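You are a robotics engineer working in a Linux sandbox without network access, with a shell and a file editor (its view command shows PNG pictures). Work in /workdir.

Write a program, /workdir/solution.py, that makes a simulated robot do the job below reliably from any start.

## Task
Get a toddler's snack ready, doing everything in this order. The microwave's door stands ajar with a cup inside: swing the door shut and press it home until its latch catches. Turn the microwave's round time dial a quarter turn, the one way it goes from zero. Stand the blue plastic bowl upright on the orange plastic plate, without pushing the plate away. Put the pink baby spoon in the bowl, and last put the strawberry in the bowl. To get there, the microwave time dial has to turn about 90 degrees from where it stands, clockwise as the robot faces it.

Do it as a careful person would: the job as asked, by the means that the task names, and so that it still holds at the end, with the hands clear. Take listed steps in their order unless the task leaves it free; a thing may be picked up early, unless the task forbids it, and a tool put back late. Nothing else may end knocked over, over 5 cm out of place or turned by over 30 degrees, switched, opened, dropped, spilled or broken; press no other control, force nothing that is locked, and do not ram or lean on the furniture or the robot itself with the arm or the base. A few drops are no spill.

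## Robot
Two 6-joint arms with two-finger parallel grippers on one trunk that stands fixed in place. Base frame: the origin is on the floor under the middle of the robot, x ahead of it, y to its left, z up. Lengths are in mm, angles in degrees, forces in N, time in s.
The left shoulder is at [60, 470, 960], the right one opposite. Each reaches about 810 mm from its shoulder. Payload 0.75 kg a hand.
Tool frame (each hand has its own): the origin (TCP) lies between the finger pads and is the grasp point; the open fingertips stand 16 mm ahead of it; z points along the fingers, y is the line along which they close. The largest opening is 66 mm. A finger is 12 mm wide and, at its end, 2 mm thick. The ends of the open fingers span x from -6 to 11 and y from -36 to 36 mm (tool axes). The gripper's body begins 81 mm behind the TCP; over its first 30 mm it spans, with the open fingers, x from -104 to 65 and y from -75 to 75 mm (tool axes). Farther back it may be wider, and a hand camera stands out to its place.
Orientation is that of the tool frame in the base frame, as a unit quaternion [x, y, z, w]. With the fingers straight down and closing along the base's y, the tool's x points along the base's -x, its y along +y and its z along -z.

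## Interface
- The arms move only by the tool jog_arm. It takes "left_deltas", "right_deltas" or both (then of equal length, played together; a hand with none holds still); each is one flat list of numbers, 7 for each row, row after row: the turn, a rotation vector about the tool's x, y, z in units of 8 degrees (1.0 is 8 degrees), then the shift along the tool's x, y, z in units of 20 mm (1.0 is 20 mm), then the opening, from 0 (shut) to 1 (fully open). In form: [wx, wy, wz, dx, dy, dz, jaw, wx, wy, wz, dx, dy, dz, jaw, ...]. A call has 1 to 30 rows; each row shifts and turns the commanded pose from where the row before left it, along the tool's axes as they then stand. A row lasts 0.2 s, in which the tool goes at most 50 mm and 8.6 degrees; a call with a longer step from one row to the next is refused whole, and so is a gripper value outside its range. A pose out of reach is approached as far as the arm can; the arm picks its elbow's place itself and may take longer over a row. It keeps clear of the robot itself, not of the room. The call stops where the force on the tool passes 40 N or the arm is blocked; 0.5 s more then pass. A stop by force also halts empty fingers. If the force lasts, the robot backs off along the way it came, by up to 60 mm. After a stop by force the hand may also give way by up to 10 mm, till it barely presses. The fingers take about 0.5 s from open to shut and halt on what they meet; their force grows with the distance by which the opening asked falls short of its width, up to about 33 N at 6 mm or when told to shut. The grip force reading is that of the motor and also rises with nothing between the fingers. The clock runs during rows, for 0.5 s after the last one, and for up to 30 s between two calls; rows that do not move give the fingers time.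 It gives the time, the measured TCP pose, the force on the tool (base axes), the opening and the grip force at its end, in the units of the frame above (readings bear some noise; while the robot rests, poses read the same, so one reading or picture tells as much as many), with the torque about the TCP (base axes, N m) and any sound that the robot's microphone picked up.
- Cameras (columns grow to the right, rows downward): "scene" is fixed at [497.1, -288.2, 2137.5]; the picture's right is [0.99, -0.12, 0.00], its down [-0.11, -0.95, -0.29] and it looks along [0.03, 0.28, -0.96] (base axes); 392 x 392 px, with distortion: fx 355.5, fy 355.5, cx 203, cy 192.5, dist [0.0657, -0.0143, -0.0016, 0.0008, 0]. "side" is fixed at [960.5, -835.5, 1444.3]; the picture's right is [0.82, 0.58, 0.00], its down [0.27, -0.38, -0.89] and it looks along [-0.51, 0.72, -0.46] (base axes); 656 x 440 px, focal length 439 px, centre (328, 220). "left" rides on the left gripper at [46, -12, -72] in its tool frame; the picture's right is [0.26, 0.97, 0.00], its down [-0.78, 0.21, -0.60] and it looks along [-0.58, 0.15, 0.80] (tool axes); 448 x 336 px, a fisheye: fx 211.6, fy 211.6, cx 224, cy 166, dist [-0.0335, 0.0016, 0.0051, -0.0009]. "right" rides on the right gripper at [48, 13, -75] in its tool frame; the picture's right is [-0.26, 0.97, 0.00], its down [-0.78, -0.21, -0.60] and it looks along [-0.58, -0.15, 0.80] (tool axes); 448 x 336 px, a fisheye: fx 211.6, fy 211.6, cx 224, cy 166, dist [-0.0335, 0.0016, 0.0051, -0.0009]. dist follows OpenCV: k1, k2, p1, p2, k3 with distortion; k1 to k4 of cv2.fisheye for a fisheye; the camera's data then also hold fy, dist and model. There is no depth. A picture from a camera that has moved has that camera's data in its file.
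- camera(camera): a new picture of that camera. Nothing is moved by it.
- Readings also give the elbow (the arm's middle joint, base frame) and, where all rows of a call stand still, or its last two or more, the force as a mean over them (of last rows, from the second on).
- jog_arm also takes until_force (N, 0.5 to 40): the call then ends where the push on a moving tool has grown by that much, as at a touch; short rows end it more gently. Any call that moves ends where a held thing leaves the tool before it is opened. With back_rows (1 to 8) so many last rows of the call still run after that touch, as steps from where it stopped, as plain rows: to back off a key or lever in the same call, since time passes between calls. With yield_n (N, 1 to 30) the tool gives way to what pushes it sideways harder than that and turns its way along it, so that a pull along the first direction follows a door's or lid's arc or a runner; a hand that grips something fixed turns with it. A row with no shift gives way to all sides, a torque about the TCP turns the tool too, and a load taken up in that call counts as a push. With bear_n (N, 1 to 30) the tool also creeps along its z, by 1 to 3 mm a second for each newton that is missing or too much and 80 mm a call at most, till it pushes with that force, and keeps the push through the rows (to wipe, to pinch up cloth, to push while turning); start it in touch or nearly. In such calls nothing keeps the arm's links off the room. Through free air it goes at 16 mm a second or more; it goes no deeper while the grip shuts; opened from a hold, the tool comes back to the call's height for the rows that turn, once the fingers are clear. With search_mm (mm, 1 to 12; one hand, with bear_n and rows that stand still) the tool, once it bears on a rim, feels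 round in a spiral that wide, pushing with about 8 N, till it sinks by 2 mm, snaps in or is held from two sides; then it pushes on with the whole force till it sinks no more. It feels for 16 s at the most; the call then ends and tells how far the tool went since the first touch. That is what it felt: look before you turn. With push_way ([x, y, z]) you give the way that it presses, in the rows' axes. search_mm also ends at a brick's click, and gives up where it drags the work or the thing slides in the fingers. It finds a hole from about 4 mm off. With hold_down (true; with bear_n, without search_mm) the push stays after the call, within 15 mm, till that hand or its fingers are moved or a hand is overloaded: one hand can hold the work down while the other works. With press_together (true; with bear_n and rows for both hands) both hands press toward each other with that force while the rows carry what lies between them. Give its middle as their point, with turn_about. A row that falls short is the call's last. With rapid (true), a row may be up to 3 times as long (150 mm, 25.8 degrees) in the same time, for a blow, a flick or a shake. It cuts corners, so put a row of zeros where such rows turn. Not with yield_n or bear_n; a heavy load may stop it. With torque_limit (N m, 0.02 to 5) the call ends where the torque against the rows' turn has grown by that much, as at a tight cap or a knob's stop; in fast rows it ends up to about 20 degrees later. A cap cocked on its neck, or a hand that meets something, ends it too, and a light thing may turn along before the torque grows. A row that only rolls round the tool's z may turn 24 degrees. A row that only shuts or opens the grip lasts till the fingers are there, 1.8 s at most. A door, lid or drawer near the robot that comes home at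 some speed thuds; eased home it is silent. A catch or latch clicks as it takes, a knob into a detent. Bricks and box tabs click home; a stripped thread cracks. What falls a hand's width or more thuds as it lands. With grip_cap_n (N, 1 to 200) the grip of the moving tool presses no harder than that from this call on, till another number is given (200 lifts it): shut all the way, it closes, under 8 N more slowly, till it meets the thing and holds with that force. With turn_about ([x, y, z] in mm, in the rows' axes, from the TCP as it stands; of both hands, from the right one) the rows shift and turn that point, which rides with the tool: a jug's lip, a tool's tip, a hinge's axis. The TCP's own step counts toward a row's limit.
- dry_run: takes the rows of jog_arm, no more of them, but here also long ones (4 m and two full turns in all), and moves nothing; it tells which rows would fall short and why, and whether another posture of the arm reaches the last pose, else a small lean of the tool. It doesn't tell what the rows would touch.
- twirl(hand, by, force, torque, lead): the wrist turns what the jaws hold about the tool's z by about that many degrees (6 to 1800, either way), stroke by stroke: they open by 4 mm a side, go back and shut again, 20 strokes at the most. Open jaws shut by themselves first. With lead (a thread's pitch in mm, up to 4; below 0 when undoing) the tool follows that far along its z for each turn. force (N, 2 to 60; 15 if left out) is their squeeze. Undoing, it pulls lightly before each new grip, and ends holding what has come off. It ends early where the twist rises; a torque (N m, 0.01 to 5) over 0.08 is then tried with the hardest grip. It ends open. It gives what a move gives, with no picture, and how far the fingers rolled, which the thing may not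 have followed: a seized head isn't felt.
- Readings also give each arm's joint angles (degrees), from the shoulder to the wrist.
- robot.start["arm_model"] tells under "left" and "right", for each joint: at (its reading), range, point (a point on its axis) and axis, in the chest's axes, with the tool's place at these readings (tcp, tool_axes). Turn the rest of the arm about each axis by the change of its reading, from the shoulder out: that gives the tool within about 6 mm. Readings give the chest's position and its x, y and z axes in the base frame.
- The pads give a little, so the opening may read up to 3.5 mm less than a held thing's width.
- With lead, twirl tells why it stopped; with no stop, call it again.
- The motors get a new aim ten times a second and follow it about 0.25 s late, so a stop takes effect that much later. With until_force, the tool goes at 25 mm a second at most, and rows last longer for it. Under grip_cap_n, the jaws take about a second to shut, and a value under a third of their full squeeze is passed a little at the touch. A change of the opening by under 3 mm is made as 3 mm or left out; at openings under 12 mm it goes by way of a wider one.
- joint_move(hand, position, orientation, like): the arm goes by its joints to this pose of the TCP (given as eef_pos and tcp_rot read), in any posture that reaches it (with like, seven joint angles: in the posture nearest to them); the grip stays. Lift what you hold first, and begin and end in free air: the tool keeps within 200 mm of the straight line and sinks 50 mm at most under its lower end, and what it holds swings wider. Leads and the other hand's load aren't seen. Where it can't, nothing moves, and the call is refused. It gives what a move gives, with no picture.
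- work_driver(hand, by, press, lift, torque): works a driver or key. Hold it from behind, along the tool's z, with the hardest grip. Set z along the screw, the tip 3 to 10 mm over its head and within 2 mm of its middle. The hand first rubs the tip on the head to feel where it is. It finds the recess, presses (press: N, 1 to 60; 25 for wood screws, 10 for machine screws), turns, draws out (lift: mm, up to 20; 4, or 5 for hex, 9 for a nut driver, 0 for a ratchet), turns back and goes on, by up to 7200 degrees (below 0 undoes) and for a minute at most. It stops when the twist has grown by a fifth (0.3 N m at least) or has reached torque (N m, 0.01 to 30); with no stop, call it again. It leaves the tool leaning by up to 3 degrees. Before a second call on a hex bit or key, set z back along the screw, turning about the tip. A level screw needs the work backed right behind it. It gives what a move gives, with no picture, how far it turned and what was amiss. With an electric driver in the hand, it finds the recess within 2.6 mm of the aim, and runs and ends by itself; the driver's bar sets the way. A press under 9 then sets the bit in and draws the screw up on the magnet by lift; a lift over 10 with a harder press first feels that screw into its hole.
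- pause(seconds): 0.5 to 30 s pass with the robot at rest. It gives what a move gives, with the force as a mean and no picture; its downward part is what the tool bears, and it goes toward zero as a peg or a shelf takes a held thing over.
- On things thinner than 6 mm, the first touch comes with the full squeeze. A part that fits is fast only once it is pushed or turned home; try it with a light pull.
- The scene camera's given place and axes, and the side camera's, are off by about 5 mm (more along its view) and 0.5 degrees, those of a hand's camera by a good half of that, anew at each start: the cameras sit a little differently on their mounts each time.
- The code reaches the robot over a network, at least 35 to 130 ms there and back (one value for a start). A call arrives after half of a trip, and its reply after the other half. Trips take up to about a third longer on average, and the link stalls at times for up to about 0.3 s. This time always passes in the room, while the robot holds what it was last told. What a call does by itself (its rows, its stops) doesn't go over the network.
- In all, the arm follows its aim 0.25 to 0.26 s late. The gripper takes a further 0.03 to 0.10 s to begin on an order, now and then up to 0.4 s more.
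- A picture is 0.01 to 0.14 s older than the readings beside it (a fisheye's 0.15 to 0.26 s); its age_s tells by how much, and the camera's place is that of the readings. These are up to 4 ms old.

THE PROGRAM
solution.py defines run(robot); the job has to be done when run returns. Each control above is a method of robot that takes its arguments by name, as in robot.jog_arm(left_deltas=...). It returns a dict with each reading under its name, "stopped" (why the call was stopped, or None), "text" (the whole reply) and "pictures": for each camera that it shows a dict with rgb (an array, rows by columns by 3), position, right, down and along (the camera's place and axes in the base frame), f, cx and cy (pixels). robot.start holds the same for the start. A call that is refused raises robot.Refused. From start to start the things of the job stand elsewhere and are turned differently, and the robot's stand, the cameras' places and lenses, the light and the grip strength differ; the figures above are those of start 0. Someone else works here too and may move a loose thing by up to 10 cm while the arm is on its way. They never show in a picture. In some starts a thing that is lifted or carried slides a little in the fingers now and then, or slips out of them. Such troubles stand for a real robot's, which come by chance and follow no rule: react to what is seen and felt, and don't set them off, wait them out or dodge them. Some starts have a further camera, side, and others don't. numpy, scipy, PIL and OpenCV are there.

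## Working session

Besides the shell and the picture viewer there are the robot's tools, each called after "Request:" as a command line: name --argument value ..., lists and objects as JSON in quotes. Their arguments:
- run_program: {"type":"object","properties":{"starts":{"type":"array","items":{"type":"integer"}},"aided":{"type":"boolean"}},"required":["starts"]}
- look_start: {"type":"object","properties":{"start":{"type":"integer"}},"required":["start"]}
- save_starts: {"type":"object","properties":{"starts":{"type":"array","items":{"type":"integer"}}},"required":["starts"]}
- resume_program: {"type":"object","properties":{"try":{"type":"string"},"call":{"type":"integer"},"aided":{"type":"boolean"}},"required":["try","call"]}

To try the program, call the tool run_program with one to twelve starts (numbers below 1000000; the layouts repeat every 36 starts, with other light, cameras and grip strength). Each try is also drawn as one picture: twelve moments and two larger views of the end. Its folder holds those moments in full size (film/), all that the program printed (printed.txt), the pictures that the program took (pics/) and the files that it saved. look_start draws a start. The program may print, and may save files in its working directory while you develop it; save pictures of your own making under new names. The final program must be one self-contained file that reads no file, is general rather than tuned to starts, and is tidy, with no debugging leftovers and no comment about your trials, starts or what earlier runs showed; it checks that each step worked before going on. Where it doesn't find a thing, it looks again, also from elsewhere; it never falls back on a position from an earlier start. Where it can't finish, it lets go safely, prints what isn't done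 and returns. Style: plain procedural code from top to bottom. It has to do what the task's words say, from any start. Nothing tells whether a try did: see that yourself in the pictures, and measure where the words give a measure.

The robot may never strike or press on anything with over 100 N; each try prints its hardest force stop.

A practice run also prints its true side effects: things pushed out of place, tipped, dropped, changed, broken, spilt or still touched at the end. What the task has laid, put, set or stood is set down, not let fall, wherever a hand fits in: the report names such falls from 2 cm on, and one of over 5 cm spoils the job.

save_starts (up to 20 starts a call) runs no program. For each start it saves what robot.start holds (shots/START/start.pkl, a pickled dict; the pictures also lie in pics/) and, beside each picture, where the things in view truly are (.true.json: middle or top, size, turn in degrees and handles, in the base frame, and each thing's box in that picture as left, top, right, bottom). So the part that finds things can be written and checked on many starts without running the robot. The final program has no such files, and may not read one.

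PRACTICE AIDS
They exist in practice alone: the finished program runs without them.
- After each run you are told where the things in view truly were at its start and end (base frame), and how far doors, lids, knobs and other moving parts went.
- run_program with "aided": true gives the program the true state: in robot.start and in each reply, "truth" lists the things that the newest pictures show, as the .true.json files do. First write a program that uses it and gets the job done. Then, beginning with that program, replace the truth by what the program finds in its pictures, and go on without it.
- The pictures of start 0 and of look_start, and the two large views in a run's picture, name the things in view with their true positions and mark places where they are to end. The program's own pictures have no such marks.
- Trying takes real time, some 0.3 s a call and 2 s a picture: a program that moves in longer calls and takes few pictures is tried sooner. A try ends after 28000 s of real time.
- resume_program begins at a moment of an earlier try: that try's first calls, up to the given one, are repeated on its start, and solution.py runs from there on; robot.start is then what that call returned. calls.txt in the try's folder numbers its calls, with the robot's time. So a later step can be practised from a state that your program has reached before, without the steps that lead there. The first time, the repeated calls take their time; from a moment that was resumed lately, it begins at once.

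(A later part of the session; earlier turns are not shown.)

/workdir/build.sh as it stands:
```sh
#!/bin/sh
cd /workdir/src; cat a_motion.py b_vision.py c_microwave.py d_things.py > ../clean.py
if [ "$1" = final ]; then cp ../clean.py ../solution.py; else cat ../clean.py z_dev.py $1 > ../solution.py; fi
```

```bash
cd /workdir && cat src/b_vision.py
```

```text
# ---------------------------------------------------------------- cameras

def project(view, points):
    q = (points - view['at']) @ view['axes']
    k = view['dist']
    if view['fisheye']:
        r = np.hypot(q[..., 0], q[..., 1]) + 1e-9
        t = np.arctan2(r, q[..., 2])
        s = t * (1 + k[0] * t ** 2 + k[1] * t ** 4 + k[2] * t ** 6 + k[3] * t ** 8) / r
        x, y = q[..., 0] * s, q[..., 1] * s
    else:
        a, b = q[..., 0] / q[..., 2], q[..., 1] / q[..., 2]
        r = a * a + b * b
        s = 1 + k[0] * r + k[1] * r * r + k[4] * r ** 3
        x, y = a * s + 2 * k[2] * a * b + k[3] * (r + 2 * a * a), b * s + k[2] * (r + 2 * b * b) + 2 * k[3] * a * b
    return np.stack([x, y], -1) * view['K'].diagonal()[:2] + view['K'][:2, 2]


def rays(view, pixels):
    """The directions of pixels, in the camera's axes."""
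    undo = cv2.fisheye.undistortPoints if view['fisheye'] else cv2.undistortPoints
    xy = undo(np.array(pixels, float).reshape(-1, 1, 2), view['K'], view['dist']).reshape(-1, 2)
    return unit(np.c_[xy, np.ones(len(xy))])


def sample(view, points, image):
    return map_coordinates(image, np.moveaxis(project(view, points), -1, 0)[::-1], order=1, mode='nearest')


def turned(view, E):
    """The view as it is if the hand truly stands turned by E, about its fingertips, from its reading."""
    return dict(view, at=view['pivot'] + E @ (view['at'] - view['pivot']), axes=E @ view['axes'])


def as_view(picture):
    """A picture with its camera's data, and with the colour cast taken out."""
    rgb = picture['rgb'].astype(np.float32) + 1
    grey = rgb[(rgb.min(2) > .7 * rgb.max(2)) & (rgb.min(2) > 25) & (rgb.max(2) < 235)]
    at = np.array(picture['position'], float)
    view = {'rgb': rgb / np.median(grey / grey.mean(1)[:, None], axis=0), 'shade': np.log(rgb.mean(2) + 14),
            'at': at, 'pivot': at, 'axes': np.array([picture[k] for k in ('right', 'down', 'along')], float).T,
            'K': np.array([[picture['f'], 0, picture['cx']], [0, picture.get('fy', picture['f']), picture['cy']], [0, 0, 1.]]),
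            'dist': np.array(picture.get('dist', np.zeros(5)), float), 'fisheye': picture.get('model') == 'fisheye'}
    y, x = np.indices(rgb.shape[:2])
    view['hidden'] = np.uint8(view['fisheye'] & (np.hypot(x - picture['cx'], y - picture['cy']) > 1.03 * picture['f']))
    view['hidden'][[0, -1]] = view['hidden'][:, [0, -1]] = 1
    return view


def find_mount(hand, view):
    """The camera's true place and its axes in the tool frame, from where it sees the outline of the open fingers."""
    p, R = pose(hand)
    view = dict(view, at=R.T @ (view['at'] - p) + TIP, axes=R.T @ view['axes'])
    corners = np.array([[13.3, 47.3, -9], [9.5, 32.6, 16], [-1.1, 32.6, 16], [-15.1, 36.3, -24]])
    points, normals = [], []
    for side in (1, -1):
        for a, b in zip(corners[:-1], corners[1:]):
            points.append(np.linspace(a, b, 14)[1:-1] * [1, side, 1])
            normals.append(unit(np.gradient(project(view, points[-1]), axis=0))[:, ::-1] * [-side, side])
    points, normals = np.vstack(points), np.vstack(normals)
    grey = gaussian_filter(np.sqrt(view['rgb'].mean(2) + 5), 1)

    def darkness(shift):
        pixels = project(view, points - shift[..., None, :])
        a, b = [map_coordinates(grey, np.moveaxis(pixels + k * normals, -1, 0)[::-1], order=1) for k in (1, -1)]
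        return (b - a).mean(-1)

    shifts = np.mgrid[-13.5:14:1.5, -13.5:14:1.5, -15:15.1:1.5].reshape(3, -1).T
    simplex = shifts[darkness(shifts).argmin()] + np.eye(4, 3)
    best = minimize(darkness, simplex[3], method='Nelder-Mead', options={'initial_simplex': simplex, 'xatol': .05})
    return view['at'] + best.x, view['axes']


def snap(camera):
    """A new picture; that of a hand's camera has the fingers marked as hidden."""
    reply = state['robot'].camera(camera=camera)
    view = as_view(reply['pictures'][camera])
    if camera not in HANDS:
        view['at'] += state['shift']
    else:
        p, R = pose(camera)
        at, axes = state['mount'][camera]
        view.update(at=p + R @ (at - TIP), axes=R @ axes, pivot=p)
        finger = np.array([[18, 70, -45], [18, 33, -40], [9.5, 0, 16], [-1.1, 0, 16], [-29, 7, -64], [-29, 70, -64]])
        outline = np.linspace(finger[:-1], finger[1:], 8, axis=1).reshape(-1, 3) + [0, width(camera) / 2, 0]
        for side in (1, -1):
            pixels = project(view, p + (outline * [1, side, 1] - TIP) @ R.T)
            cv2.fillPoly(view['hidden'], [pixels.round().astype(np.int32)], 1)
    return view


# ---------------------------------------------------------------- seeing the microwave

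# The microwave's front, from the foot of its dial: x into it, y to the left, z up.
KEYS = np.array([[0, y, z] for z in (87, 57) for y in (30, 0, -30)] + [[0, 25.5, -63], [0, -25.5, -63]])
KEY_RADII = [8.3] * 6 + [10] * 2
DISPLAY = np.array([2., 0, 131])
HINGE = np.array([4., 431, 0])
DIAL_HEIGHT, COUNTER_DEPTH = 118, 240      # how far the counter's top and its front edge lie from the dial


def key_maps(view, dial, size):
    """For each key, how much the picture looks like its ring at shifts of up to size mm from where it belongs."""
    y, z = np.meshgrid(np.arange(70., -71, -1), np.arange(125., -101, -1))
    pixels = project(view, np.stack([0 * y, y, z], -1) + dial).astype(np.float32)
    panel = cv2.remap(view['shade'].astype(np.float32), pixels[..., 0], pixels[..., 1], cv2.INTER_CUBIC,
                      borderMode=cv2.BORDER_REPLICATE)
    match = {}
    for radius in set(KEY_RADII):
        off = np.hypot(*np.mgrid[-15:16, -15:16]) - radius
        ring = np.exp(-off ** 2 / 2) - .5 * np.exp(-(off - 2.3) ** 2 / 2) - .5 * np.exp(-(off + 2.3) ** 2 / 2)
        match[radius] = cv2.filter2D(panel, -1, ring - ring.mean())
    return np.array([cv2.getRectSubPix(match[r], (2 * size + 1,) * 2, (70 - k[1], 125 - k[2])) for r, k in zip(KEY_RADII, KEYS)])


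def best_shift(m):
    i, j = np.array(np.unravel_index(m[1:-1, 1:-1].argmax(), np.array(m.shape) - 2)) + 1
    y, z = [np.clip(.5 * (a - c) / min(a - 2 * b + c, -1e-6), -1, 1) for a, b, c in (m[i, j - 1:j + 2], m[i - 1:i + 2, j])]
    return np.array([0, len(m) // 2 - j - y, len(m) // 2 - i - z])


def find_panel(view):
    """The dial's foot and the hand's error of turn, from the lit display and the keys under it; or None."""
    red, green, blue = cv2.split(cv2.GaussianBlur(view['rgb'], (3, 3), .6))
    cyan = (np.minimum(green, blue) - red) * (green > .65 * blue) * (blue > .85 * green)
    lit = (cyan > 14) & (cyan > .1 * green) & (cyan > .4 * cv2.dilate(cyan, np.ones((15, 15))))
    boxes = cv2.connectedComponentsWithStats(cv2.morphologyEx(lit.astype(np.uint8), cv2.MORPH_CLOSE, np.ones((7, 7))))[2][1:]
    best, x = 0, None
    for box in sorted(boxes, key=lambda b: -cyan[b[1]:b[1] + b[3], b[0]:b[0] + b[2]].max() * min(b[4], 100))[:3]:
        ray = view['axes'] @ rays(view, box[:2] + (box[2:4] - 1) / 2)[0]
        if box[4] < 25 or ray[0] < .4:
            continue
        for distance in 110 * 1.03 ** np.arange(62):
            display = view['at'] + ray * distance / ray[0]
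            ends = project(view, display + np.array([[0, 33, 0], [0, -33, 0]]))
            if not .55 < box[2] / np.linalg.norm(ends[0] - ends[1]) < 1.6:
                continue
            for roll in (-6, -3, 0, 3, 6):
                dial = view['pivot'] + rot(roll, 0, 0) @ (display - view['pivot']) - DISPLAY
                maps = key_maps(turned(view, rot(roll, 0, 0)), dial, 8).transpose(1, 2, 0)
                match = np.sqrt(np.clip(cv2.dilate(maps, np.ones((3, 3))), 0, 15)).mean(2)
                if match.max() > best:
                    best, x = match.max(), np.r_[dial + best_shift(match), roll, 0, 0]
    if x is None:
        return None
    for size in (6, 4, 3):
        guess = turned(view, rot(x[3:]))
        maps = key_maps(guess, x[:3], size)
        strength = maps.max((1, 2))
        rims = x[:3] + KEYS[:, None] + [[0, 9, 0], [0, -9, 0], [0, 0, 9], [0, 0, -9]]
        good = (strength > .4 * np.sort(strength)[-4]) & ~sample(guess, rims, view['hidden']).any(1)
        if good.sum() < 4:
            return None
        seen = project(guess, x[:3] + KEYS + [best_shift(m) for m in maps])[good]
        fitted = least_squares(lambda x: np.r_[(project(turned(view, rot(x[3:])), x[:3] + KEYS[good]) - seen).ravel() / .3,
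                                               x[3:] / 3], x, loss='soft_l1')
        x = fitted.x
    agree = np.hypot(*fitted.fun[:-3].reshape(-1, 2).T) < 2.7
    return (x[:3], rot(x[3:])) if agree.sum() >= 6 and KEYS[good][agree][:, 2].min() < 0 else None


def door_angle(view, dial):
    """How far the door stands open, from where its bright handle is seen; or None."""
    z = np.arange(-70., 25, 3)
    handle = np.c_[-44.5 * (1 - ((z - 34) / 150) ** 2), 0 * z - 346, z]
    angles, match = np.arange(-2, 8, .1), []
    for angle in angles:
        middle = dial + HINGE + handle @ rot(0, 0, -angle).T
        across = unit(np.cross(middle - view['at'], UP))
        at = {k: sample(view, middle + k * across, view['shade']) for k in (-14, -12, -7, 0, 7, 12, 14)}
        edges = np.minimum(at[7] - at[12], .5) + np.minimum(at[-7] - at[-12], .5)
        match.append(np.mean(edges + .5 * (at[0] - np.maximum(at[14], at[-14]))))
    return angles[np.argmax(match)] if max(match) > .45 else None


def dial_angle(view, dial):
    """How far the dial is turned, from the white pointer on its bar."""
    along, across = np.meshgrid(np.linspace(9, 15, 5), [0, -1, 1, -3.5, 3.5])
    pointer = np.stack([0 * along - 21, across, along], -1)
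    angles = np.arange(-20, 250)
    at = np.array([sample(view, dial + pointer @ rot(a, 0, 0).T, view['shade']).mean(1) for a in angles]).T
    return angles[np.argmax(at[0] - np.maximum(at[3], at[4]) + .5 * (at[1] + at[2] - at[3] - at[4]))]


# ---------------------------------------------------------------- seeing the things

def rings(*levels, x=0, squash=1):
    a = np.radians(np.arange(0, 360, 7.5))
    return np.vstack([np.c_[x + r * np.cos(a), squash * r * np.sin(a), z + 0 * a] for r, z in levels])


# The convex parts of each thing, from the middle of its foot; the spoon's head points along x.
SHAPE = {'plate': [rings((90, 21.5), (90, 17), (55, 0))],
         'bowl': [rings((60, 45.5), (57.5, 36), (49.5, 17), (26, 0))],
         'spoon': [rings((22.3, 8), (14, 0), x=47.7, squash=.63),
                   np.array([[x, side * y, z] for x, y in ((-70, 6.5), (-26, 6.3), (26, 4.4)) for side in (1, -1) for z in (0, 3.2)])],
         'strawberry': [rings((11.7, 0), (15, 3.7), (14, 14), (9.2, 24), (2.6, 31.5))]}
# Hue, how far glare draws it back as the saturation falls, its tolerance, and the least saturation.
COLOUR = {'plate': (31, 5, 9, .09), 'bowl': (217, -5, 20, .25), 'spoon': (338, 2.5, 20, .13), 'strawberry': (3, 0, 11, .45)}
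COVERED_BY = {'plate': ('bowl', 'spoon'), 'bowl': ('spoon', 'strawberry'), 'spoon': ('strawberry',), 'strawberry': ()}


def coloured(view, name):
    """The pixels that have a thing's colour. A thin pink line round the bowl is just its blue blurred with the plate's orange."""
    hue, saturation, value = cv2.split(cv2.cvtColor(cv2.GaussianBlur(view['rgb'], (3, 3), .6), cv2.COLOR_RGB2HSV))
    middle, drift, tolerance, least = COLOUR[name]
    off = (hue + drift / (saturation + .01) - middle + 180) % 360 - 180
    own = saturation * ((abs(off) < tolerance) & (saturation * value > 14))
    mask = ((own > least) & (own > .5 * cv2.dilate(own, np.ones((5, 5))))).astype(np.uint8)
    if name == 'spoon' and view['fisheye']:
        by_bowl = cv2.dilate(coloured(view, 'bowl'), np.ones((9, 9)))
        mask = np.where(by_bowl, cv2.morphologyEx(mask, cv2.MORPH_OPEN, np.ones((3, 3))), mask)
    return mask


def beyond(corners, directions):
    """By how many radians each of these directions lies outside the convex outline of those of the corners."""
    w = unit(corners.mean(0))
    u = unit(np.cross(w, [0, 1, 0]))
    flat = corners @ np.c_[u, np.cross(w, u)] / np.maximum(corners @ w, .05)[:, None]
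    hull = corners[cv2.convexHull(1000 * flat.astype(np.float32), returnPoints=False)[:, 0]]
    return (directions @ unit(np.cross(np.roll(hull, -1, 0), hull)).T).max(1)


def outside(view, parts, c, Q, directions):
    """By how many pixels these rays pass outside the outline of convex parts that stand at c with the axes Q."""
    return view['K'][0, 0] * np.min([beyond(unit((part @ Q.T + c - view['at']) @ view['axes']), directions) for part in parts], axis=0)


def fit_outline(view, name, edge, c, Q, loose, about):
    """Shifts a thing, turns it about a point and tilts the camera, within about loose, till its outline lies on the edge's rays."""
    def moved(x):
        return about + rot(0, 0, x[3]) @ (c - about) + x[:3], rot(0, 0, x[3]) @ Q

    def gap(x):
        return outside(turned(view, rot(x[4], x[5], 0)), SHAPE[name], *moved(x), edge) + .4

    x = np.zeros(6)
    for scale in (20, 12, 8, 5, 3, 2, 1.5, 1, 1, 1):
        e = gap(x)
        J = np.array([gap(x + .05 * k) - e for k in np.eye(6)]).T / .05
        weight = min(1, 20 / len(e)) * max(scale / 2, 1) ** 2 / (scale ** 2 + e * e)
        doubt = np.linalg.inv(J.T * weight @ J + np.diag(loose ** -2.))
        step = doubt @ (J.T @ (weight * e) + x / loose ** 2)
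        x -= step / max(1, abs(step).max() / 15)
    return *moved(x), rot(x[4], x[5], 0), np.sqrt(doubt[0, 0] + doubt[1, 1])


def overlap(view, name, c, Q, mask, blob, hidden):
    """The share that a thing's outline and the pixels of its colour have in common; glare counts for little."""
    pixels = project(view, np.vstack(SHAPE[name]) @ Q.T + c)
    low, high = np.clip([pixels.min(0) - 2, pixels.max(0) + 3], 0, mask.shape[::-1]).astype(int)
    step = 1 + max(high - low) // 120
    grid = np.mgrid[low[0]:high[0]:step, low[1]:high[1]:step].reshape(2, -1).T
    grid = grid[hidden[grid[:, 1], grid[:, 0]] == 0]
    if len(grid) < 12:
        return 0
    x, y = grid[outside(view, SHAPE[name], c, Q, rays(view, grid)) < 0].T
    glare = (view['rgb'][y, x].mean(1) > 215) > mask[y, x]
    return mask[y, x].sum() / max(len(x) - .75 * glare.sum() + (blob > hidden).sum() / step ** 2 - blob[y, x].sum(), 1)


def blobs(view, name):
    """The pixels of a thing's colour, those where it can't be seen, and its larger patches, each with its edge's rays."""
    near = np.ones((9, 9) if view['fisheye'] else (3, 3))
    covered = np.zeros_like(view['hidden'])
    for other in COVERED_BY[name]:
        covered |= cv2.morphologyEx(coloured(view, other), cv2.MORPH_OPEN, np.ones((3, 3) if view['fisheye'] else (2, 2)))
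    hidden = view['hidden'] | covered
    smooth = np.log(cv2.GaussianBlur(view['rgb'], (5, 5), 1) + 25)
    sharp = cv2.morphologyEx(smooth, cv2.MORPH_GRADIENT, np.ones((3, 3))).max(2) > .15
    mask = cv2.morphologyEx(coloured(view, name) & ~view['hidden'], cv2.MORPH_CLOSE, near[:5, :5])
    labels = cv2.connectedComponents(cv2.dilate(mask | covered * (name == 'bowl'), near[:7, :7]))[1] * mask
    sizes = np.bincount(labels.ravel())[1:]
    patches = []
    for label in np.argsort(-sizes)[:min(6, (sizes > 20).sum())] + 1:
        blob = (labels == label).astype(np.uint8)
        pixels = np.vstack(cv2.findContours(blob, cv2.RETR_EXTERNAL, cv2.CHAIN_APPROX_NONE)[0])[:, 0]
        edge = rays(view, pixels)
        real = (sharp > cv2.dilate(hidden, near))[pixels[:, 1], pixels[:, 0]]
        convex = real & (beyond(edge, edge) * view['K'][0, 0] > -2 - np.sqrt(blob.sum()) / 30)
        for kept in (real, convex) if name != 'spoon' and convex.sum() < .95 * real.sum() else (real,):
            if kept.sum() >= 10:
                patches.append((blob, edge[kept][::1 + kept.sum() // 250]))
    return mask, hidden, patches


def locate(view, name, level, expected=None, held=False):
    """A thing's place and axes and the hand's error of turn, or None. It stands at about that level, unless it is held."""
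    mask, hidden, patches = blobs(view, name)
    size = np.ptp(np.vstack(SHAPE[name]), axis=0)
    spin = 45 if name == 'spoon' else .01
    loose = np.array([200, 200, 8, spin, 3, 3] if view['fisheye'] else [200, 200, 2, spin, .01, .01])
    gripped = np.array([3, 3, 3, spin / 3, 5, 5])
    pieces = [patch for patch in patches if expected is not None and outside(view, SHAPE[name], *expected, patch[1]).min() < 8]
    if name == 'spoon' and len(pieces) > 1:
        patches.append((sum(blob for blob, edge in pieces), np.vstack([edge for blob, edge in pieces])))
    best, found = .5, None
    for blob, edge in patches:
        directions = rays(view, np.argwhere(blob)[::1 + int(blob.sum()) // 500, ::-1]) @ view['axes'].T
        ground = view['at'] + directions * (level + .6 * size[2] - view['at'][2]) / np.minimum(directions[:, 2:], -.02)
        middle = np.median(ground, axis=0)
        way = np.linalg.svd(ground - middle, full_matrices=False)[2][0]
        low, high = np.percentile((ground - middle) @ way, [1, 99])
        guesses = []
        if expected is not None and outside(view, SHAPE[name], *expected, directions @ view['axes']).min() < 0:
            guesses.append((*expected, gripped if held else np.minimum(loose, [15, 15, 8, 15, 3, 3]), .03))
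        near = min(np.linalg.norm(middle - s) for s in SHOULDER.values()) < 950
        if near and not held and .4 < (high - low) / size[0] < 6:
            middle = (middle + way * (low + high) / 2 * (name == 'spoon')) * [1, 1, 0] + level * UP
            guesses += [(middle, rot(0, 0, heading(way) + turn), loose, 0) for turn in ((0, 180) if name == 'spoon' else (0,))]
        for c, Q, freedom, bonus in guesses:
            c, Q, E, doubt = fit_outline(view, name, edge, c, Q, freedom, view['pivot'] if held else c)
            score = overlap(turned(view, E), name, c, Q, mask, blob, hidden) + bonus
            if score > best and doubt < 20 and (held or abs(c[2] - level) < 30 and np.linalg.norm(rotvec(E)) < 11):
                best, found = score, (c, Q, E)
    return found
```

```bash
cd /workdir && cat src/c_microwave.py src/z_dev.py src/y_drop.py st.sh lg.sh sub.py
```

```text
# ---------------------------------------------------------------- the microwave

def find_microwave():
    """Looks along the counter for the microwave's panel, then measures it from nearer."""
    for y, z in ((150, 1135), (300, 1135), (0, 1135), (80, 1090), (220, 1180), (-80, 1100)):
        move('left', [365, y, z], leaning(72, 0))
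        found = find_panel(snap('left'))
        if found:
            reach('left', found[0] + [-280, 10, 70], leaning(72, 0), within=8)
            state['dial'] = (find_panel(snap('left')) or found)[0]
            state['counter'] = state['dial'][2] - DIAL_HEIGHT
            return True
    return False


def dial_axes():
    """Tool axes that face the dial as squarely as the arm's reach allows."""
    for toward in range(0, -26, -2):
        R = leaning(80, toward)
        if np.linalg.norm(wrist('left', state['dial'] - [13, 0, 0], R)) < 562:
            break
    return R


def view_panel():
    """Measures the panel from close by. Gives that picture and the hand's error of turn, or None."""
    R = dial_axes()
    for offset in ([0, 0, -12], [-25, 0, -20], [-10, 15, 0], [-50, -15, -10]):
        reach('left', state['dial'] - 95 * R[:, 2] + offset, R, within=3)
        if width('left') < OPEN - 3:
            set_jaw('left', OPEN, rows=1)
        view = snap('left')
        found = find_panel(view)
        if found and np.linalg.norm(found[0] - state['dial']) < 40:
            state['dial'] = found[0]
            return turned(view, found[1]), found[1]
    return None


def on_door(angle):
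    """The pose of shut fingertips on the door's face, near its handle, with the door open by that angle.

    Where the shut door is far from the shoulder, they press lower and more slanted, so that the elbow stays bent."""
    hinge = state['dial'] + HINGE
    for ease in np.linspace(0, 1, 11):
        if np.linalg.norm(wrist('left', hinge + [-4, -290, 75 - 60 * ease], leaning(64, -16 * ease))) < 550:
            break
    ease *= np.clip((40 - angle) / 30, 0, 1)
    return hinge + rot(0, 0, -angle) @ [-4, -290, 75 - 60 * ease], leaning(64, -np.clip(.6 * angle, 16 * ease, 30))


def press_door(longest):
    """Pushes on the door till it clicks or the force stops the hand; then adds short pushes that grow up to that length."""
    state['clicked'] = False
    home, R = on_door(0)
    for _ in range(25):
        x = pose('left')[0][0]
        if state['clicked'] or x > home[0] + 15 or not move('left', [x + 3, home[1], home[2]], R, step=1.6):
            break
    stalled, (p, R) = pose('left')[0], state['command']['left']
    for length in np.arange(3, longest, 1.3):
        if state['clicked'] or pose('left')[0][0] > stalled[0] + 7:
            break
        jog('left', [(p + [length, 0, 0], R, 0)] * 2)
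        force = re.search(r'at (\d+) N', state['reading']['stopped'] or '')
        if force and int(force[1]) > 68:
            break


def shut_door():
    """Swings the door to and presses it home, more firmly if the latch hasn't caught."""
    move('left', state['dial'] + [-290, 180, 85], leaning(64, -20), 0)
    angles = (48, 36, 24, 14, 8)
    for longest in (0, 13, 16, 19):
        move('left', *on_door(angles[0]), 0)
        for angle in angles[1:]:
            move('left', *on_door(angle), step=8)
        move('left', *on_door(4.5), step=4)
        press_door(longest)
        withdraw('left', on_door(0)[0] - [50, 0, 0], on_door(0)[1])
        move('left', state['dial'] + [-130, 100, 60], leaning(70, -5))
        seen = view_panel()
        angle = seen and door_angle(seen[0], state['dial'])
        shut = state['clicked'] if angle is None else angle < (2 if state['clicked'] else 1.3)
        if shut:
            return True
        move('left', state['dial'] + [-130, 100, 60], leaning(70, -5), 0)
        angles = (14, 8)
    return False


def turn_dial():
    """Pinches the dial's bar and turns it clockwise till its pointer is seen a quarter turn from zero."""
    for attempt in range(5):
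        seen = view_panel()
        if not seen:
            return False
        angle = dial_angle(seen[0], state['dial'])
        if abs(angle - 90) < 7 or attempt == 4:
            return abs(angle - 90) < 15
        square = seen[1].T @ dial_axes()
        R = square @ rot(0, 0, angle)
        bar = state['dial'] - [13.5, 0, 0]
        reach('left', bar - 40 * R[:, 2], R, 26)
        reach('left', bar - 18 * R[:, 2], R, step=8, within=1)
        if not creep('left', bar, R, step=3, feel=6):
            bar += R[:, 2] * ((pose('left')[0] - bar) @ R[:, 2] - 2.5)
            move('left', bar, R)
        set_jaw('left', 0, grip_cap_n=12)
        if 5 < width('left') < 22:
            move('left', bar, square @ rot(0, 0, 90), turn=4)
        set_jaw('left', 30)
        creep('left', bar - 25 * R[:, 2], step=4)
        withdraw('left', bar - 60 * R[:, 2], step=25)


# ================= development hooks
import pickle as _pk, time as _tm, traceback as _tb, sys as _sys
np.set_printoptions(precision=1, suppress=True, linewidth=220)
_D = dict(calls=0, views=[], truth={}, all=[])
def _log(*a):
    with open('log.txt', 'a') as f: f.write(' '.join(str(x) for x in a) + '\n')
_N = {'plastic bowl': 'bowl', 'plastic plate': 'plate', 'baby spoon': 'spoon', 'strawberry': 'strawberry', 'microwave door': 'door', 'microwave time dial': 'dial'}
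def _tr(name):
    t = _D['truth'].get(name)
    return '' if not t else f"T{name}={t['now']}" if 'now' in t else f"T{name}={t['centre']} yaw {t['yaw']} tilt {t.get('tilt')} z{t.get('foot_top_z')}"
class _R:
    def __init__(s, r): s.r = r; s.start = r.start; s.Refused = r.Refused
    def __getattr__(s, k):
        def f(**kw):
            if _D['calls'] > 1500: raise RuntimeError('too many calls')
            r = getattr(s.r, k)(**kw); _D['calls'] += 1
            _D['all'].append((k, kw, {a: b for a, b in r.items() if a not in ('pictures',)}))
            for t in r.get('truth', []):
                if t['name'] in _N and 'centre' in t: _D['truth'][_N[t['name']]] = t
            h = [l for l in r['text'].split('\n') if l.startswith('heard')]
            if h or r.get('stopped'): _log('   !!', _D['calls'], k, h, (r.get('stopped') or '')[:170])
            return r
        return f
def _wrap(name, before=None, after=None):
    g = globals(); f = g[name]
    def w(*a, **k):
        if before: before(*a, **k)
        t = _tm.process_time(); r = f(*a, **k); _D['dt'] = round(_tm.process_time() - t, 1)
        if after: after(r, *a, **k)
        return r
    g[name] = w
def _mv(r, hand, p, R=None, *a, **k):
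    q, Q = pose(hand); s = state['reading']
    _log('      .', _D['calls'], _sys._getframe(2).f_code.co_name, hand[0], q, 'err', q - np.array(p), 'F', s[hand + '_contact_force'], 'w', s[hand + '_width'], 'J', [round(x) for x in s[hand + '_joint angles']], 'd', round(np.linalg.norm(wrist(hand, q, Q))), 'b', state['bias'][hand], *[n[0] + str(_D['truth'][n]['centre']) for n in ('bowl', 'spoon', 'strawberry') if n in _D['truth']])
_wrap('move', after=_mv)
_wrap('set_jaw', after=lambda r, h, o, **k: _log('   jaw', _D['calls'], o, 'w', width(h), 'grip', state['reading'][h + '_grip_force']))
def _loc(r, view, name, level, expected=None, held=False):
    _D['views'].append((dict(view, rgb=view['rgb'].astype(np.float16), shade=None), name, level, expected, held, _D['truth'].get(name), r, _D['calls']))
    _log('   locate', _D['calls'], name, 'hand' if view['fisheye'] else 'fixed', 'held' * held, r and (r[0], round(float(heading(r[1][:, 0]))), rotvec(r[2])), _tr(name), _D['dt'])
_wrap('locate', after=_loc)
_wrap('find_panel', after=lambda r, v: _log('   panel', _D['calls'], r and (r[0], rotvec(r[1])), _D['dt']))
_wrap('door_angle', after=lambda r, *a: _log('   door', r and round(r, 1), _tr('door')))
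_wrap('dial_angle', after=lambda r, *a: _log('   dial', r, _tr('dial')))
_wrap('press_door', after=lambda r, firmly: _log('   pressed', firmly, rotvec(pose('left')[1] @ on_door(0)[1].T), state['clicked'], pose('left')[0] - on_door(0)[0], _tr('door')))
def _ax(R): return f'tilt {np.degrees(np.arccos(-R[2, 2])):.0f} toward {heading(R[:, 2]):.0f}'
_wrap('plan_pick', after=lambda r, n, *a: _log('  plan_pick', n, r and (r[0], r[1][0], _ax(r[1][1]), r[2][0], _ax(r[2][1]), round(np.linalg.norm(wrist(r[0], *r[2])))), _D['dt']))
_wrap('plan_put', after=lambda r, h, n, hold, *a: _log('  plan_put', n, r and (r[0][0], _ax(r[0][1]), 'thing', r[1][0] - place[GOAL[n]][0] * r[2], rotvec(r[1][1] @ rot(0, 0, -heading(r[1][1][:, 0]))), 'goal' if r[2] else 'relay', round(np.linalg.norm(wrist(h, *r[0]))))))
_wrap('seen_hold', after=lambda r, v, h, n, hold: n != 'strawberry' and _log('   hold', n, width(h), r[0], rotvec(r[1] @ hold[1].T), 'same' * (r is hold)))
_wrap('let_go', before=lambda h, n: _log('   before release', _D['calls'], _tr(n), _tr(GOAL[n])), after=lambda r, h, n: _log('   after release', _D['calls'], _tr(n), _tr(GOAL[n])))
_wrap('area_in_bowl', after=lambda r, v, n: _log('   area', n, round(r)))
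_wrap('count_served', after=lambda r, n: _log('# served', r, 'off', round(off_centre()), 'shift', state['shift'], 'counter', round(state['counter']), 'call', _D['calls'], 't', state['reading']['time_s']))
for _n in ('shut_door', 'turn_dial', 'pick'):
    _wrap(_n, after=lambda r, *a, _n=_n: _log('#', _n, [x for x in a if isinstance(x, str)], bool(r), 'call', _D['calls'], 't', state['reading']['time_s']))
_run = run
def run(robot):
    try: _run(_R(robot))
    except Exception:
        _log(_tb.format_exc()); raise
    finally:
        _pk.dump(_D['views'], open('views.pkl', 'wb'))
        _pk.dump([('start', {}, {a: b for a, b in robot.start.items() if a not in ('pictures', 'truth')})] + _D['all'], open('calls.pkl', 'wb'))


# ---- development only: lets each thing fall once, part way through its first carry
_drop = dict(done=set())
_carry0 = carry
def carry(hand, name, hold, p, R):
    if name in _drop['done']: return _carry0(hand, name, hold, p, R)
    if 'rng' not in _drop: _drop['rng'] = np.random.default_rng(int(state['robot'].start['pictures']['scene']['rgb'].sum()))
    _drop['done'].add(name)
    frac = _drop['rng'].choice([.1, .4, .6, .75, .9, 1.])
    a, b = lean_and_spin(hand, *pose(hand)), lean_and_spin(hand, p, R)
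    _carry0(hand, name, hold, *blended(a + (b - a) * frac))
    _log('# DROP', name, frac, pose(hand)[0], _tr(name))
    jog(hand, [(*state['command'][hand], RELEASE[name])] * 5)
    set_jaw(hand, RELEASE[name])
    snap('scene'); _log('# DROPPED', _tr(name), _tr('plate'))
    return False
#!/bin/sh
# st.sh run : one line a start
for d in runs/$1_*; do echo $(basename $d | sed 's/.*start//') $(grep "^# pick" $d/log.txt | awk '{print $3 $4}' | tr -d "[]'" | sed 's/True/+/; s/False/-/; s/strawberry/berry/') dial $(grep "^   dial" $d/log.txt | awk '{print $2}') door $(grep "^   door" $d/log.txt | awk '{print $2}') none $(grep "locate.* None \|panel.* None" $d/log.txt | awk '{print $2}') stops $(grep "!!.*stopped" $d/log.txt | awk '{print $2}') $(grep -c "left the tool\|thud" $d/log.txt | sed 's/^0$//; s/^[1-9]/SLIP&/') $(grep "^# served" $d/log.txt | tail -1 | awk '{print "off", $5}'); done
#!/bin/sh
# lg.sh run start from_call to_call [all]
awk -v a=$3 -v b=$4 -v all=$5 '{ if (match($0,/^ +(\.|locate|jaw|panel|!!|before release|after release) [0-9]+/)) { n=split(substr($0,RSTART,RLENGTH),t," "); c=t[n] } if (c>=a && c<=b && (all!="" || $1!=".")) print }' runs/$1_start$2/log.txt | sed -e 's/array//g; s/  */ /g; s/\[ /[/g; s/(the readings are from.*//; s/the force on the tool passed its limit//' | cut -c1-${W:-200}
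A,B,C,D,Z='src/a_motion.py','src/b_vision.py','src/c_microwave.py','src/d_things.py','src/z_dev.py'
def sub(f, a, b, n=1):
    s=open(f).read(); assert s.count(a)>=1, (f,a); open(f,'w').write(s.replace(a,b) if n==0 else s.replace(a,b,n))
def between(f, a, b, new):
    s=open(f).read(); i=s.index(a); j=s.index(b,i+1) if b else len(s); open(f,'w').write(s[:i]+new+s[j:])
```

```bash
cd /workdir && cat src/d_things.py
```

```text
# ---------------------------------------------------------------- planning a pick and a place

GOAL = {'bowl': 'plate', 'spoon': 'bowl', 'strawberry': 'bowl'}
JAW = {'bowl': 30, 'spoon': 32, 'strawberry': 52}           # the opening to come at a thing with
RELEASE = {'bowl': 26, 'spoon': 24, 'strawberry': 39}       # the opening to let go of it with
GRIP = {'bowl': 200, 'spoon': 200, 'strawberry': 3.5}
HELD_WIDTH = {'bowl': (.8, 14), 'spoon': (3, 24), 'strawberry': (18, 38)}
FLOOR = {'plate': 7, 'bowl': 5}                             # the height of the inside bottom
TURNS = np.arange(0, 360, 15)
SPARE = 6                                                   # reach kept in hand where a hold isn't measured yet
DEAD_END = 1000                                             # the cost of a spot from which there is no way on
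# The heights of the round things' tops at distances from their middles, with some room round their sides.
PROFILE = {'plate': ([50, 80, 96, 98], [9, 26, 26, -99]), 'bowl': ([21, 43, 52, 66, 68], [5, 19, 46, 46, -99]),
           'strawberry': ([22, 24], [33, -99])}


def columns(rows):
    return [np.array(column, float) for column in zip(*rows)]


def holds(name):
    """The ways to hold a thing: their costs, and the fingertips' place and the tool's axes in the thing's frame."""
    ways = []
    if name == 'bowl':
        for slant in (0, 15, 30, 42):
            for side in (1, -1):
                G = leaning(21 - slant / 7, 0) @ rot(0, 0, 90 * side) @ rot(0, -slant, 0)
                ways.append((slant / 30, [-51.5, -10 * side * np.tan(np.radians(slant)), 27], G))
    if name == 'spoon':
        for along in (-50, -20, 8):
            for toward in (0, 180):
                for tilt in (0, 15, 30, 40, 48):
                    ways.append(((tilt / 40) ** 2 + (8 - along) / 150, [along, 0, 5.3 * np.sin(np.radians(tilt))], leaning(tilt, toward)))
    if name == 'strawberry':
        for tilt in (15, 25, 35, 45, 52):
            ways.append((abs(tilt - 30) / 30, [6 * np.sin(np.radians(tilt)), 0, 5 + tilt / 14], leaning(tilt, 0)))
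    return columns(ways)


def leeway(name):
    """Turns of the tool from a hold, with their costs, that the thing follows as the fingers shut on it."""
    if name == 'bowl':
        return [((tilt / 13) ** 2, rot(0, -tilt, 0)) for tilt in (0, 7, 14, 21)]
    if name == 'spoon':
        return [((skew / 9) ** 2, rot(0, 0, skew)) for skew in (0, 12, -12, 24, -24, 36, -36)]
    return [(0, np.eye(3))]


def stances(name):
    """The ways a thing may meet a level top, each with its cost, shift and axes. The bowl may touch with its foot's edge first."""
    ways = []
    for tilt in (0, 7) if name == 'bowl' else (0,):
        Q = rot(0, -tilt, 0)
        ways += [((tilt / 9) ** 2, rot(0, 0, turn) @ (26 * Q[:, 0] - [26, 0, 0]), rot(0, 0, turn) @ Q) for turn in TURNS]
    return ways


def goal_poses(name):
    """The poses in which a thing may be let go on its goal: cost, place and axes."""
    poses = []
    for cost, shift, T in stances(name):
        if name == 'bowl':
            poses += [(cost + extra, shift + beyond_middle * unit(T[:, 0] * [1, 1, 0]), T)
                      for beyond_middle, extra in ((5, -.4), (0, 0), (-7, .6), (-14, 2.4))]
        if name == 'spoon':
            for slope in (24, 18, 12, 6):
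                Q = T @ rot(0, slope, 0)
                over_rim = 70 - (101 - slope / 2) / np.cos(np.radians(slope))
                poses.append((((24 - slope) / 12) ** 2, T @ [-59, 0, 45] - Q @ [over_rim, 0, 0], Q))
        if name == 'strawberry':
            for tilt in (-12, 0, 12):
                Q = T @ rot(0, -tilt, 0)
                poses += [(abs(tilt) / 12 + (z / 11) ** 3, T @ [x, y, z], Q)
                          for x in (-16, -8, 0, 8, 16) for y in (-18, -9, 0, 9, 18) for z in range(8, 30, 3)]
    cost, c, Q = columns(poses)
    c += place[GOAL[name]][0] + FLOOR[GOAL[name]] * UP
    if name == 'strawberry':
        foot = c[:, None] + rings((10, 0))[::8] @ Q.transpose(0, 2, 1)
        cost += (surface(foot, name) - foot[..., 2]).max(1, initial=0) / 3
    return cost, c, Q


def counter_poses(name):
    """Poses in which a thing may be set down on the way, on the strip of counter before the microwave's front."""
    edge = state['dial'][0] - COUNTER_DEPTH
    spots = np.array([(edge + x, y, state['counter']) for x in (45, 60, 80, 110)
                      for y in (*range(-400, -160, 40), *range(-160, 140, 10))])
    cost, shift, Q = columns(stances(name))
    outline = np.vstack(SHAPE[name])[::5]
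    outline = np.vstack([outline, outline + 8 * unit(outline * [1, 1, 0]), [[0, 0, 0]]])
    there = spots[:, None, None] + outline @ Q[:len(TURNS)].transpose(0, 2, 1)
    blocked = (surface(there, name) > there[..., 2] + 3).any(2) | (there[..., 0].mean(2) < edge + 38)
    by_edge = (np.maximum(edge + 20 - there[..., 0].min(2), 0) / 30) ** 2
    cost = cost + np.tile(np.where(blocked, np.inf, by_edge), len(cost) // len(TURNS))
    return cost.ravel(), (spots[:, None] + shift).reshape(-1, 3), np.tile(Q, (len(spots), 1, 1))


def surface(points, without):
    """The height of what lies under points: counter, microwave, and all things but one."""
    by_microwave = (points[..., 0] > state['dial'][0] - 45) & (points[..., 1] > state['dial'][1] - 65)
    top = state['counter'] + 400 * by_microwave
    for name, (c, Q) in place.items():
        offset = points - c
        if name == 'spoon' != without:
            x, y = np.moveaxis(offset @ rot(0, 0, heading(Q[:, 0]))[:, :2], -1, 0)
            over = (abs(x) < 74) & (abs(y) < np.where(x > 26, 17, 10))
            top = np.maximum(top, over * (c[2] + x * Q[2, 0] + np.where(x > 26, 7, 5)))
        elif name != without:
            top = np.maximum(top, c[2] + np.interp(np.hypot(offset[..., 0], offset[..., 1]), *PROFILE[name]))
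    return top


def gripper(opening):
    """Points on the fingers and on the body, from the fingertips, in the tool's axes."""
    edges = np.array([[(9.5, 1, 16), (13, 11, -9), (18, 22, -36), (27, 26, -47), (27, 5, -47)],
                      [(9.5, 1, 16), (13, 1, -9), (18, 4, -36), (27, 5, -47), (20, 5, -60)],
                      [(-1, 1, 16), (-9, 11, -9), (-21, 22, -36), (-27, 26, -50), (-20, 26, -60)]])
    finger = np.linspace(edges[:, :-1], edges[:, 1:], 3, endpoint=False).reshape(-1, 3) + [0, opening / 2, 0]
    body = [(x, y, -81) for x, y in ((65, 0), (65, 25), (45, 50), (25, 75), (-40, 75), (-104, 40))]
    half = np.vstack([finger, body])
    return np.vstack([half, half * [1, -1, 1]]) - TIP


def alike(R, axes, degrees):
    return (R * axes).sum((-2, -1)) > 1 + 2 * np.cos(np.radians(degrees))


def pose_cost(hand, name, p, R, opening, spare):
    """How ill these tool poses suit the arm: its reach, its joints' ranges, room for the gripper, and what it has tried."""
    w = wrist(hand, p, R)
    length = np.linalg.norm(w, axis=1)
    rise, bend = arm_angles(hand, p, R)
    ahead, slope = unit(w * [1, 1, 0]), np.radians(rise - bend)[:, None]
    forearm, left = np.cos(slope) * ahead + np.sin(slope) * UP, np.cross(UP, ahead)
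    along, beside, under = [np.einsum('ni,nij->jn', axis, R) for axis in (forearm, left, np.cross(left, forearm))]
    roll, pitch, spin = np.degrees([np.arctan2(beside[2], under[2]), np.arccos(along[2].clip(-1, 1)), np.arctan2(along[1], -along[0])])
    cost = (np.maximum(length - 535, 0) / 18) ** 2 + (np.maximum(length + spare - 574, 0) / 2) ** 2 + (roll / 60) ** 2 + (spin / 160) ** 4
    cost += sum(2 * alike(R, axes, 20) * (np.linalg.norm(p - q, axis=1) < 60) for by, q, axes in state['tried'] if by == hand)
    possible = (rise > 13) & (pitch > 10) & (pitch < 118) & (abs(roll) < 140) & (abs(spin) < 165)
    points = gripper(opening)
    there = p[possible, None] + points @ R[possible].transpose(0, 2, 1)
    lacking = np.full(len(p), np.inf)
    lacking[possible] = (surface(there, name) - there[..., 2] - .08 * points[:, 2]).max(1, initial=0)
    return np.where(lacking > 9, np.inf, cost + (np.maximum(lacking - 2, 0) / 2) ** 2)


def hold_costs(hand, name, hold, poses, opening, spare=SPARE, turn=np.eye(3)):
    """For each hold and each pose of the thing: the cost, the fingertips' place and the tool's axes."""
    own, c, Q = poses
    p = c + np.einsum('nij,hj->hni', Q, hold[0])
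    R = Q @ turn @ hold[1][:, None]
    possible = np.isfinite(own) & (np.linalg.norm(wrist(hand, p, R), axis=2) < STRETCH + 12)
    cost = np.full(possible.shape, np.inf)
    cost[possible] = pose_cost(hand, name, p[possible], R[possible], opening, spare)
    return own + cost, p, R


def end_poses(name):
    """The poses in which a carry may end, and how many of them are on the goal.

    Those on the counter come last, each with the cost of the best way on from there in one or two more carries."""
    (effort, *hold), goal, (own, c, Q) = holds(name), goal_poses(name), counter_poses(name)
    direct = np.array([hold_costs(hand, name, hold, goal, RELEASE[name])[0].min(1) for hand in HANDS])
    there = np.array([hold_costs(hand, name, hold, (own, c, Q), JAW[name])[0] for hand in HANDS])
    rest, ways = direct, len(stances(name))
    for _ in range(2):
        onward = 5 + (there + (effort + rest)[..., None]).min((0, 1))
        if name != 'spoon':
            onward = np.repeat(onward.reshape(-1, ways).min(1), ways)
        rest = np.minimum(direct, (there + onward).min(2))
    return [np.concatenate(pair) for pair in zip(goal, (own + np.minimum(onward, DEAD_END), c, Q))], len(goal[0])


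def plan_pick(name, before=None, loyalty=0):
    """The best hand, hold and tool pose to take a thing with, or None.

    The hand of the plan before has loyalty taken off its cost, and as much again where it keeps its hold and axes."""
    c, Q = place[name]
    Q = np.array([Q] if name == 'spoon' else [rot(0, 0, turn) for turn in TURNS])
    (effort, *hold), ends = holds(name), end_poses(name)[0]
    best, plan = DEAD_END - 2 * loyalty, None
    for hand in HANDS:
        rest = effort + hold_costs(hand, name, hold, ends, RELEASE[name])[0].min(1)
        for extra, turn in leeway(name):
            cost, p, R = hold_costs(hand, name, hold, (extra, c, Q), JAW[name], 0, turn)
            cost += rest[:, None]
            if before and before[0] == hand:
                cost -= loyalty * (1 + (hold[0] == before[1][0]).all(1)[:, None] * alike(R, before[2][1], 5))
            h, n = np.unravel_index(cost.argmin(), cost.shape)
            if cost[h, n] < best:
                best, plan = cost[h, n], (hand, (hold[0][h], hold[1][h]), (p[h, n], R[h, n]))
    return plan


def plan_put(hand, name, hold, before=None):
    """The best tool pose to let go of a held thing in, the thing's pose then, and whether that is its goal; or None.

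    It keeps to the plan before, unless another is clearly better."""
    ends, goals = end_poses(name)
    cost, p, R = [column[0] for column in hold_costs(hand, name, (hold[0][None], hold[1][None]), ends, RELEASE[name], 0)]
    on_goal = np.arange(len(cost)) < goals
    if before:
        cost += 10 * (on_goal != before[2]) - 1.5 * alike(R, before[0][1], 10)
    n = cost.argmin()
    return ((p[n], R[n]), (ends[1][n], ends[2][n]), on_goal[n]) if np.isfinite(cost[n]) else before


def agreement(before, after):
    """How well two tool poses agree, from 0 to 3."""
    gap = np.linalg.norm(after[0] - before[0]) + np.linalg.norm(rotvec(after[1] @ before[1].T))
    return sum(gap < limit for limit in (55, 28, 13))


# ---------------------------------------------------------------- finding the things

def off_centre():
    return np.hypot(*(place['bowl'][0] - place['plate'][0])[:2])


def level_of(name):
    on_plate = name == 'bowl' and 'bowl' in place and 'plate' in place and off_centre() < 60
    return state['counter'] + FLOOR['plate'] * on_plate


def note(name, c, Q):
    """Notes a thing's place; a spoon that lies in the bowl goes with it."""
    if name == 'bowl' and 'spoon' in place and place['spoon'][1][2, 0] < -.3:
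        place['spoon'] = place['spoon'][0] + c - place['bowl'][0], place['spoon'][1]
    place[name] = c, Q


def measure(view, name):
    """Notes where a picture shows a thing, and tells whether it does.

    Where a hand sees it only a little off, the error lies in the arm's readings, so all places are shifted alike."""
    expected = (np.r_[place[name][0][:2], level_of(name)], place[name][1]) if name in place else None
    found = locate(view, name, level_of(name), expected)
    if not found:
        return False
    if view['fisheye'] and expected:
        shift = found[0] - expected[0]
        shift *= (abs(shift[2]) < 22) * np.where(UP, 1, np.hypot(*shift[:2]) < 35)
        place.update({other: (c + shift, Q) for other, (c, Q) in place.items()})
        state['counter'] += shift[2]
        state['shift'] = state['shift'] + shift
    note(name, *found[:2])
    return True


def search(names):
    """Looks for things with the fixed cameras, then over the counter with each hand. Gives those that aren't found."""
    lookouts = [('right', 5), ('right', 35), ('left', -30), ('left', -50), ('right', -20)]
    for camera, toward in [(camera, None) for camera in state['fixed cameras']] + lookouts:
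        for hand in HANDS:
            park(hand)
        if not names:
            break
        if camera in HANDS:
            travel(camera, SHOULDER[camera] + rot(0, 0, toward) @ [410, 0, 170], leaning(20, toward), OPEN)
        view = snap(camera)
        names = [name for name in names if not measure(view, name)]
    return names


def area_in_bowl(view, name):
    """How many square millimetres of a thing show within the bowl's rim."""
    c = place['bowl'][0]
    pixels = np.argwhere(coloured(view, name))[:, ::-1]
    if len(pixels) == 0:
        return 0
    count = (outside(view, [rings((56, 45.5))], c, np.eye(3), rays(view, pixels)) < 0).sum()
    return count * (np.linalg.norm(c - view['at']) / view['K'][0, 0]) ** 2


def count_served(so_far):
    """How many of bowl, spoon and strawberry are seen on their goals from above. What was there before needs less proof."""
    if off_centre() > (36 if so_far else 26):
        return 0
    view = snap('scene')
    for served, name, area in ((1, 'spoon', 330), (2, 'strawberry', 90)):
        if area_in_bowl(view, name) < (area / 3 if so_far > served else area):
            return served
    return 3


# ---------------------------------------------------------------- picking and placing

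def is_held(hand, name):
    return HELD_WIDTH[name][0] < width(hand) < HELD_WIDTH[name][1]


def seen_hold(view, hand, name, hold):
    """The hold as the hand's picture shows it, since things settle and slide in the fingers."""
    p, R = pose(hand)
    Q = R @ hold[1].T
    found = name != 'strawberry' and locate(view, name, p[2], (p - Q @ hold[0], Q), held=True)
    if not found:
        return hold
    c, Q, E = found
    tips, axes = Q.T @ (p - c), Q.T @ E @ R
    if name == 'spoon':
        return (tips, axes) if abs(tips[0]) < 75 and np.hypot(*tips[1:]) < 14 else hold
    square = rot(0, 0, heading(hold[0]) - heading(tips))
    return (square @ tips, square @ axes) if 42 < np.hypot(*tips[:2]) < 66 and 15 < tips[2] < 50 else hold


def let_go(hand, name):
    """Opens the fingers slowly and draws them away: along the bowl's wall, or upward from the other things."""
    set_jaw(hand, RELEASE[name], rows=4)
    p, R = pose(hand)
    away = -R[:, 2] if name == 'bowl' else unit(3 * UP - R[:, 2])
    creep(hand, p + 24 * away + 6 * UP)
    withdraw(hand, p + 50 * away + 25 * UP, R, step=15)


def approach(name):
    """Brings open fingers near a thing in three stages, looking and planning anew at each. Gives the last plan, or None.

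    Each posture has its own error, so another plan may always seem better: the more looks, the firmer the choice."""
    stage, plan = 0, plan_pick(name)
    for looks in range(1, 18):
        if not plan or stage == 3:
            return plan
        hand, hold, (p, R) = plan
        if stage == 0:
            park(HANDS[hand == 'left'])
            travel(hand, p - 75 * R[:, 2] + 50 * UP, R, OPEN)
        else:
            back, above = (52, 24) if stage == 1 else (38, 8)
            reach(hand, p - back * R[:, 2] + above * UP, R, step=15, within=3)
        if not measure(snap(hand), name) and stage < 2:
            break
        plan = plan_pick(name, plan, 1 + looks ** 2 / 2)
        stage = min(stage + 1, agreement((p, R), plan[2])) if plan and plan[0] == hand else 0
    state['tried'].append((hand, p, R))
    return None


def pick(name):
    """Grips a thing and lifts it a little. Gives the hand and its hold, or None."""
    plan = approach(name)
    if not plan:
        return None
    hand, hold, (p, R) = plan
    reach(hand, p - 30 * R[:, 2] + 3 * UP, R, JAW[name], step=10)
    creep(hand, p + 5 * UP * (name == 'spoon'), R)
    if name == 'spoon':
        touch_down(hand, 25)
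    set_jaw(hand, 0, grip_cap_n=GRIP[name])
    if is_held(hand, name):
        reach(hand, pose(hand)[0] + 25 * UP, step=8, within=8)
    if is_held(hand, name):
        return hand, hold
    state['tried'].append((hand, p, R))
    let_go(hand, name)
    return None


def carry(hand, name, hold, p, R):
    """Takes a held thing to a pose, or above it, as low as what lies on the way allows. Tells whether it is still held."""
    points = np.vstack([(np.vstack(SHAPE[name]) - hold[0]) @ hold[1], gripper(width(hand))])
    path = [blended(blend) for blend in np.linspace(lean_and_spin(hand, *pose(hand)), lean_and_spin(hand, p, R), 13)]
    there = np.array([q + points @ Q.T for q, Q in path])
    lift = np.clip((surface(there, name) + 20 - there[..., 2]).max(1), 0, 90)
    far = agreement(pose(hand), (p, R)) == 0
    for i in (0, 3, 6, 9, 12) if far else (0, 12):
        by = lift[max(i - 3, 0):i + 4].max() if far else lift.max()
        if (i or by > 5) and not move(hand, path[i][0] + by * UP, path[i][1], step=20, turn=5):
            break
    else:
        reach(hand, p + lift[-1] * UP, R, step=12, within=4)
    if is_held(hand, name):
        return True
    set_jaw(hand, RELEASE[name])
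    return False


def put(hand, name, hold):
    """Carries a held thing to its goal, or to a spot from which that can be reached, and sets it down there."""
    stage, plan = 0, plan_put(hand, name, hold)
    if not plan:
        touch_down(hand, 50)
        let_go(hand, name)
        return
    first = plan[0]
    for _ in range(6):
        (p, R), thing, on_goal = plan
        back = on_goal * {'bowl': (40, 25), 'spoon': (60, 40), 'strawberry': (65, 45)}[name][stage]
        if not carry(hand, name, hold, p - back * R[:, 2] + back / 3 * UP, R):
            return
        view = snap(hand)
        hold = seen_hold(view, hand, name, hold)
        if on_goal and not measure(view, GOAL[name]):
            carry(hand, name, hold, p - 120 * R[:, 2], R)
            any(measure(snap(camera), GOAL[name]) for camera in [hand] + state['fixed cameras'])
        plan = plan_put(hand, name, hold, plan)
        stage = min(stage + 2 - on_goal, agreement((p, R), plan[0]))
        if stage >= 2:
            break

    (p, R), (c, Q), on_goal = plan
    if not carry(hand, name, hold, p + 12 * UP, R):
        return
    by_touch = name == 'bowl' or not on_goal
    creep(hand, p + 4 * UP * by_touch, R)
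    if by_touch:
        touch_down(hand, 20)
    let_go(hand, name)
    state['tried'] += [(hand, *first), (hand, p, R)]
    T = rot(0, 0, heading(Q[:, 0]))
    if name == 'spoon' and on_goal:
        note(name, place['bowl'][0] + T @ [-30, 0, 33], T @ rot(0, 28, 0))
    else:
        note(name, c, T)


def serve():
    """Takes bowl, spoon and strawberry to their goals in turn, checking all after each carry. Gives how many are there."""
    names, served = list(GOAL), 0
    for carries_left in range(15, -1, -1):
        if search(['plate', 'bowl']):
            break
        before, served = served, count_served(served)
        if served == 3 or not carries_left:
            break
        if served != before:
            state['tried'] = []
        if names[served] in search(names[max(served, 1):]):
            break
        held = pick(names[served])
        if held:
            seen_with_empty_hand = {key: state[key] for key in ('counter', 'shift')}
            put(held[0], names[served], held[1])
            state.update(seen_with_empty_hand)
    return served


# ---------------------------------------------------------------- the job

STEPS = ('shut the microwave door', 'turn the time dial', 'stand the bowl on the plate', 'put the spoon in the bowl',
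         'put the strawberry in the bowl')


def run(robot):
    place.clear()
    state.update(robot=robot, reading=robot.start, clicked=False, counter=0, shift=np.zeros(3), tried=[],
                 mount={}, jaw={}, bias={}, command={})
    state['fixed cameras'] = [camera for camera in ('scene', 'side') if camera in robot.start['pictures']]
    for hand in HANDS:
        reset_command(hand)
        state['jaw'][hand] = OPEN
        state['mount'][hand] = find_mount(hand, as_view(robot.start['pictures'][hand]))
    park('right')

    if not (find_microwave() and shut_door()):
        done = 0
    elif not turn_dial():
        done = 1
    else:
        done = 2 + serve()

    for hand in HANDS:
        park(hand)
    print('Not done: ' + '; '.join(STEPS[done:]) + '.' if STEPS[done:] else 'The snack is ready.')
```

```bash
cd /workdir && ./build.sh && grep -c truth clean.py; python3 -m py_compile solution.py && echo ok
```

```text
0
ok
```

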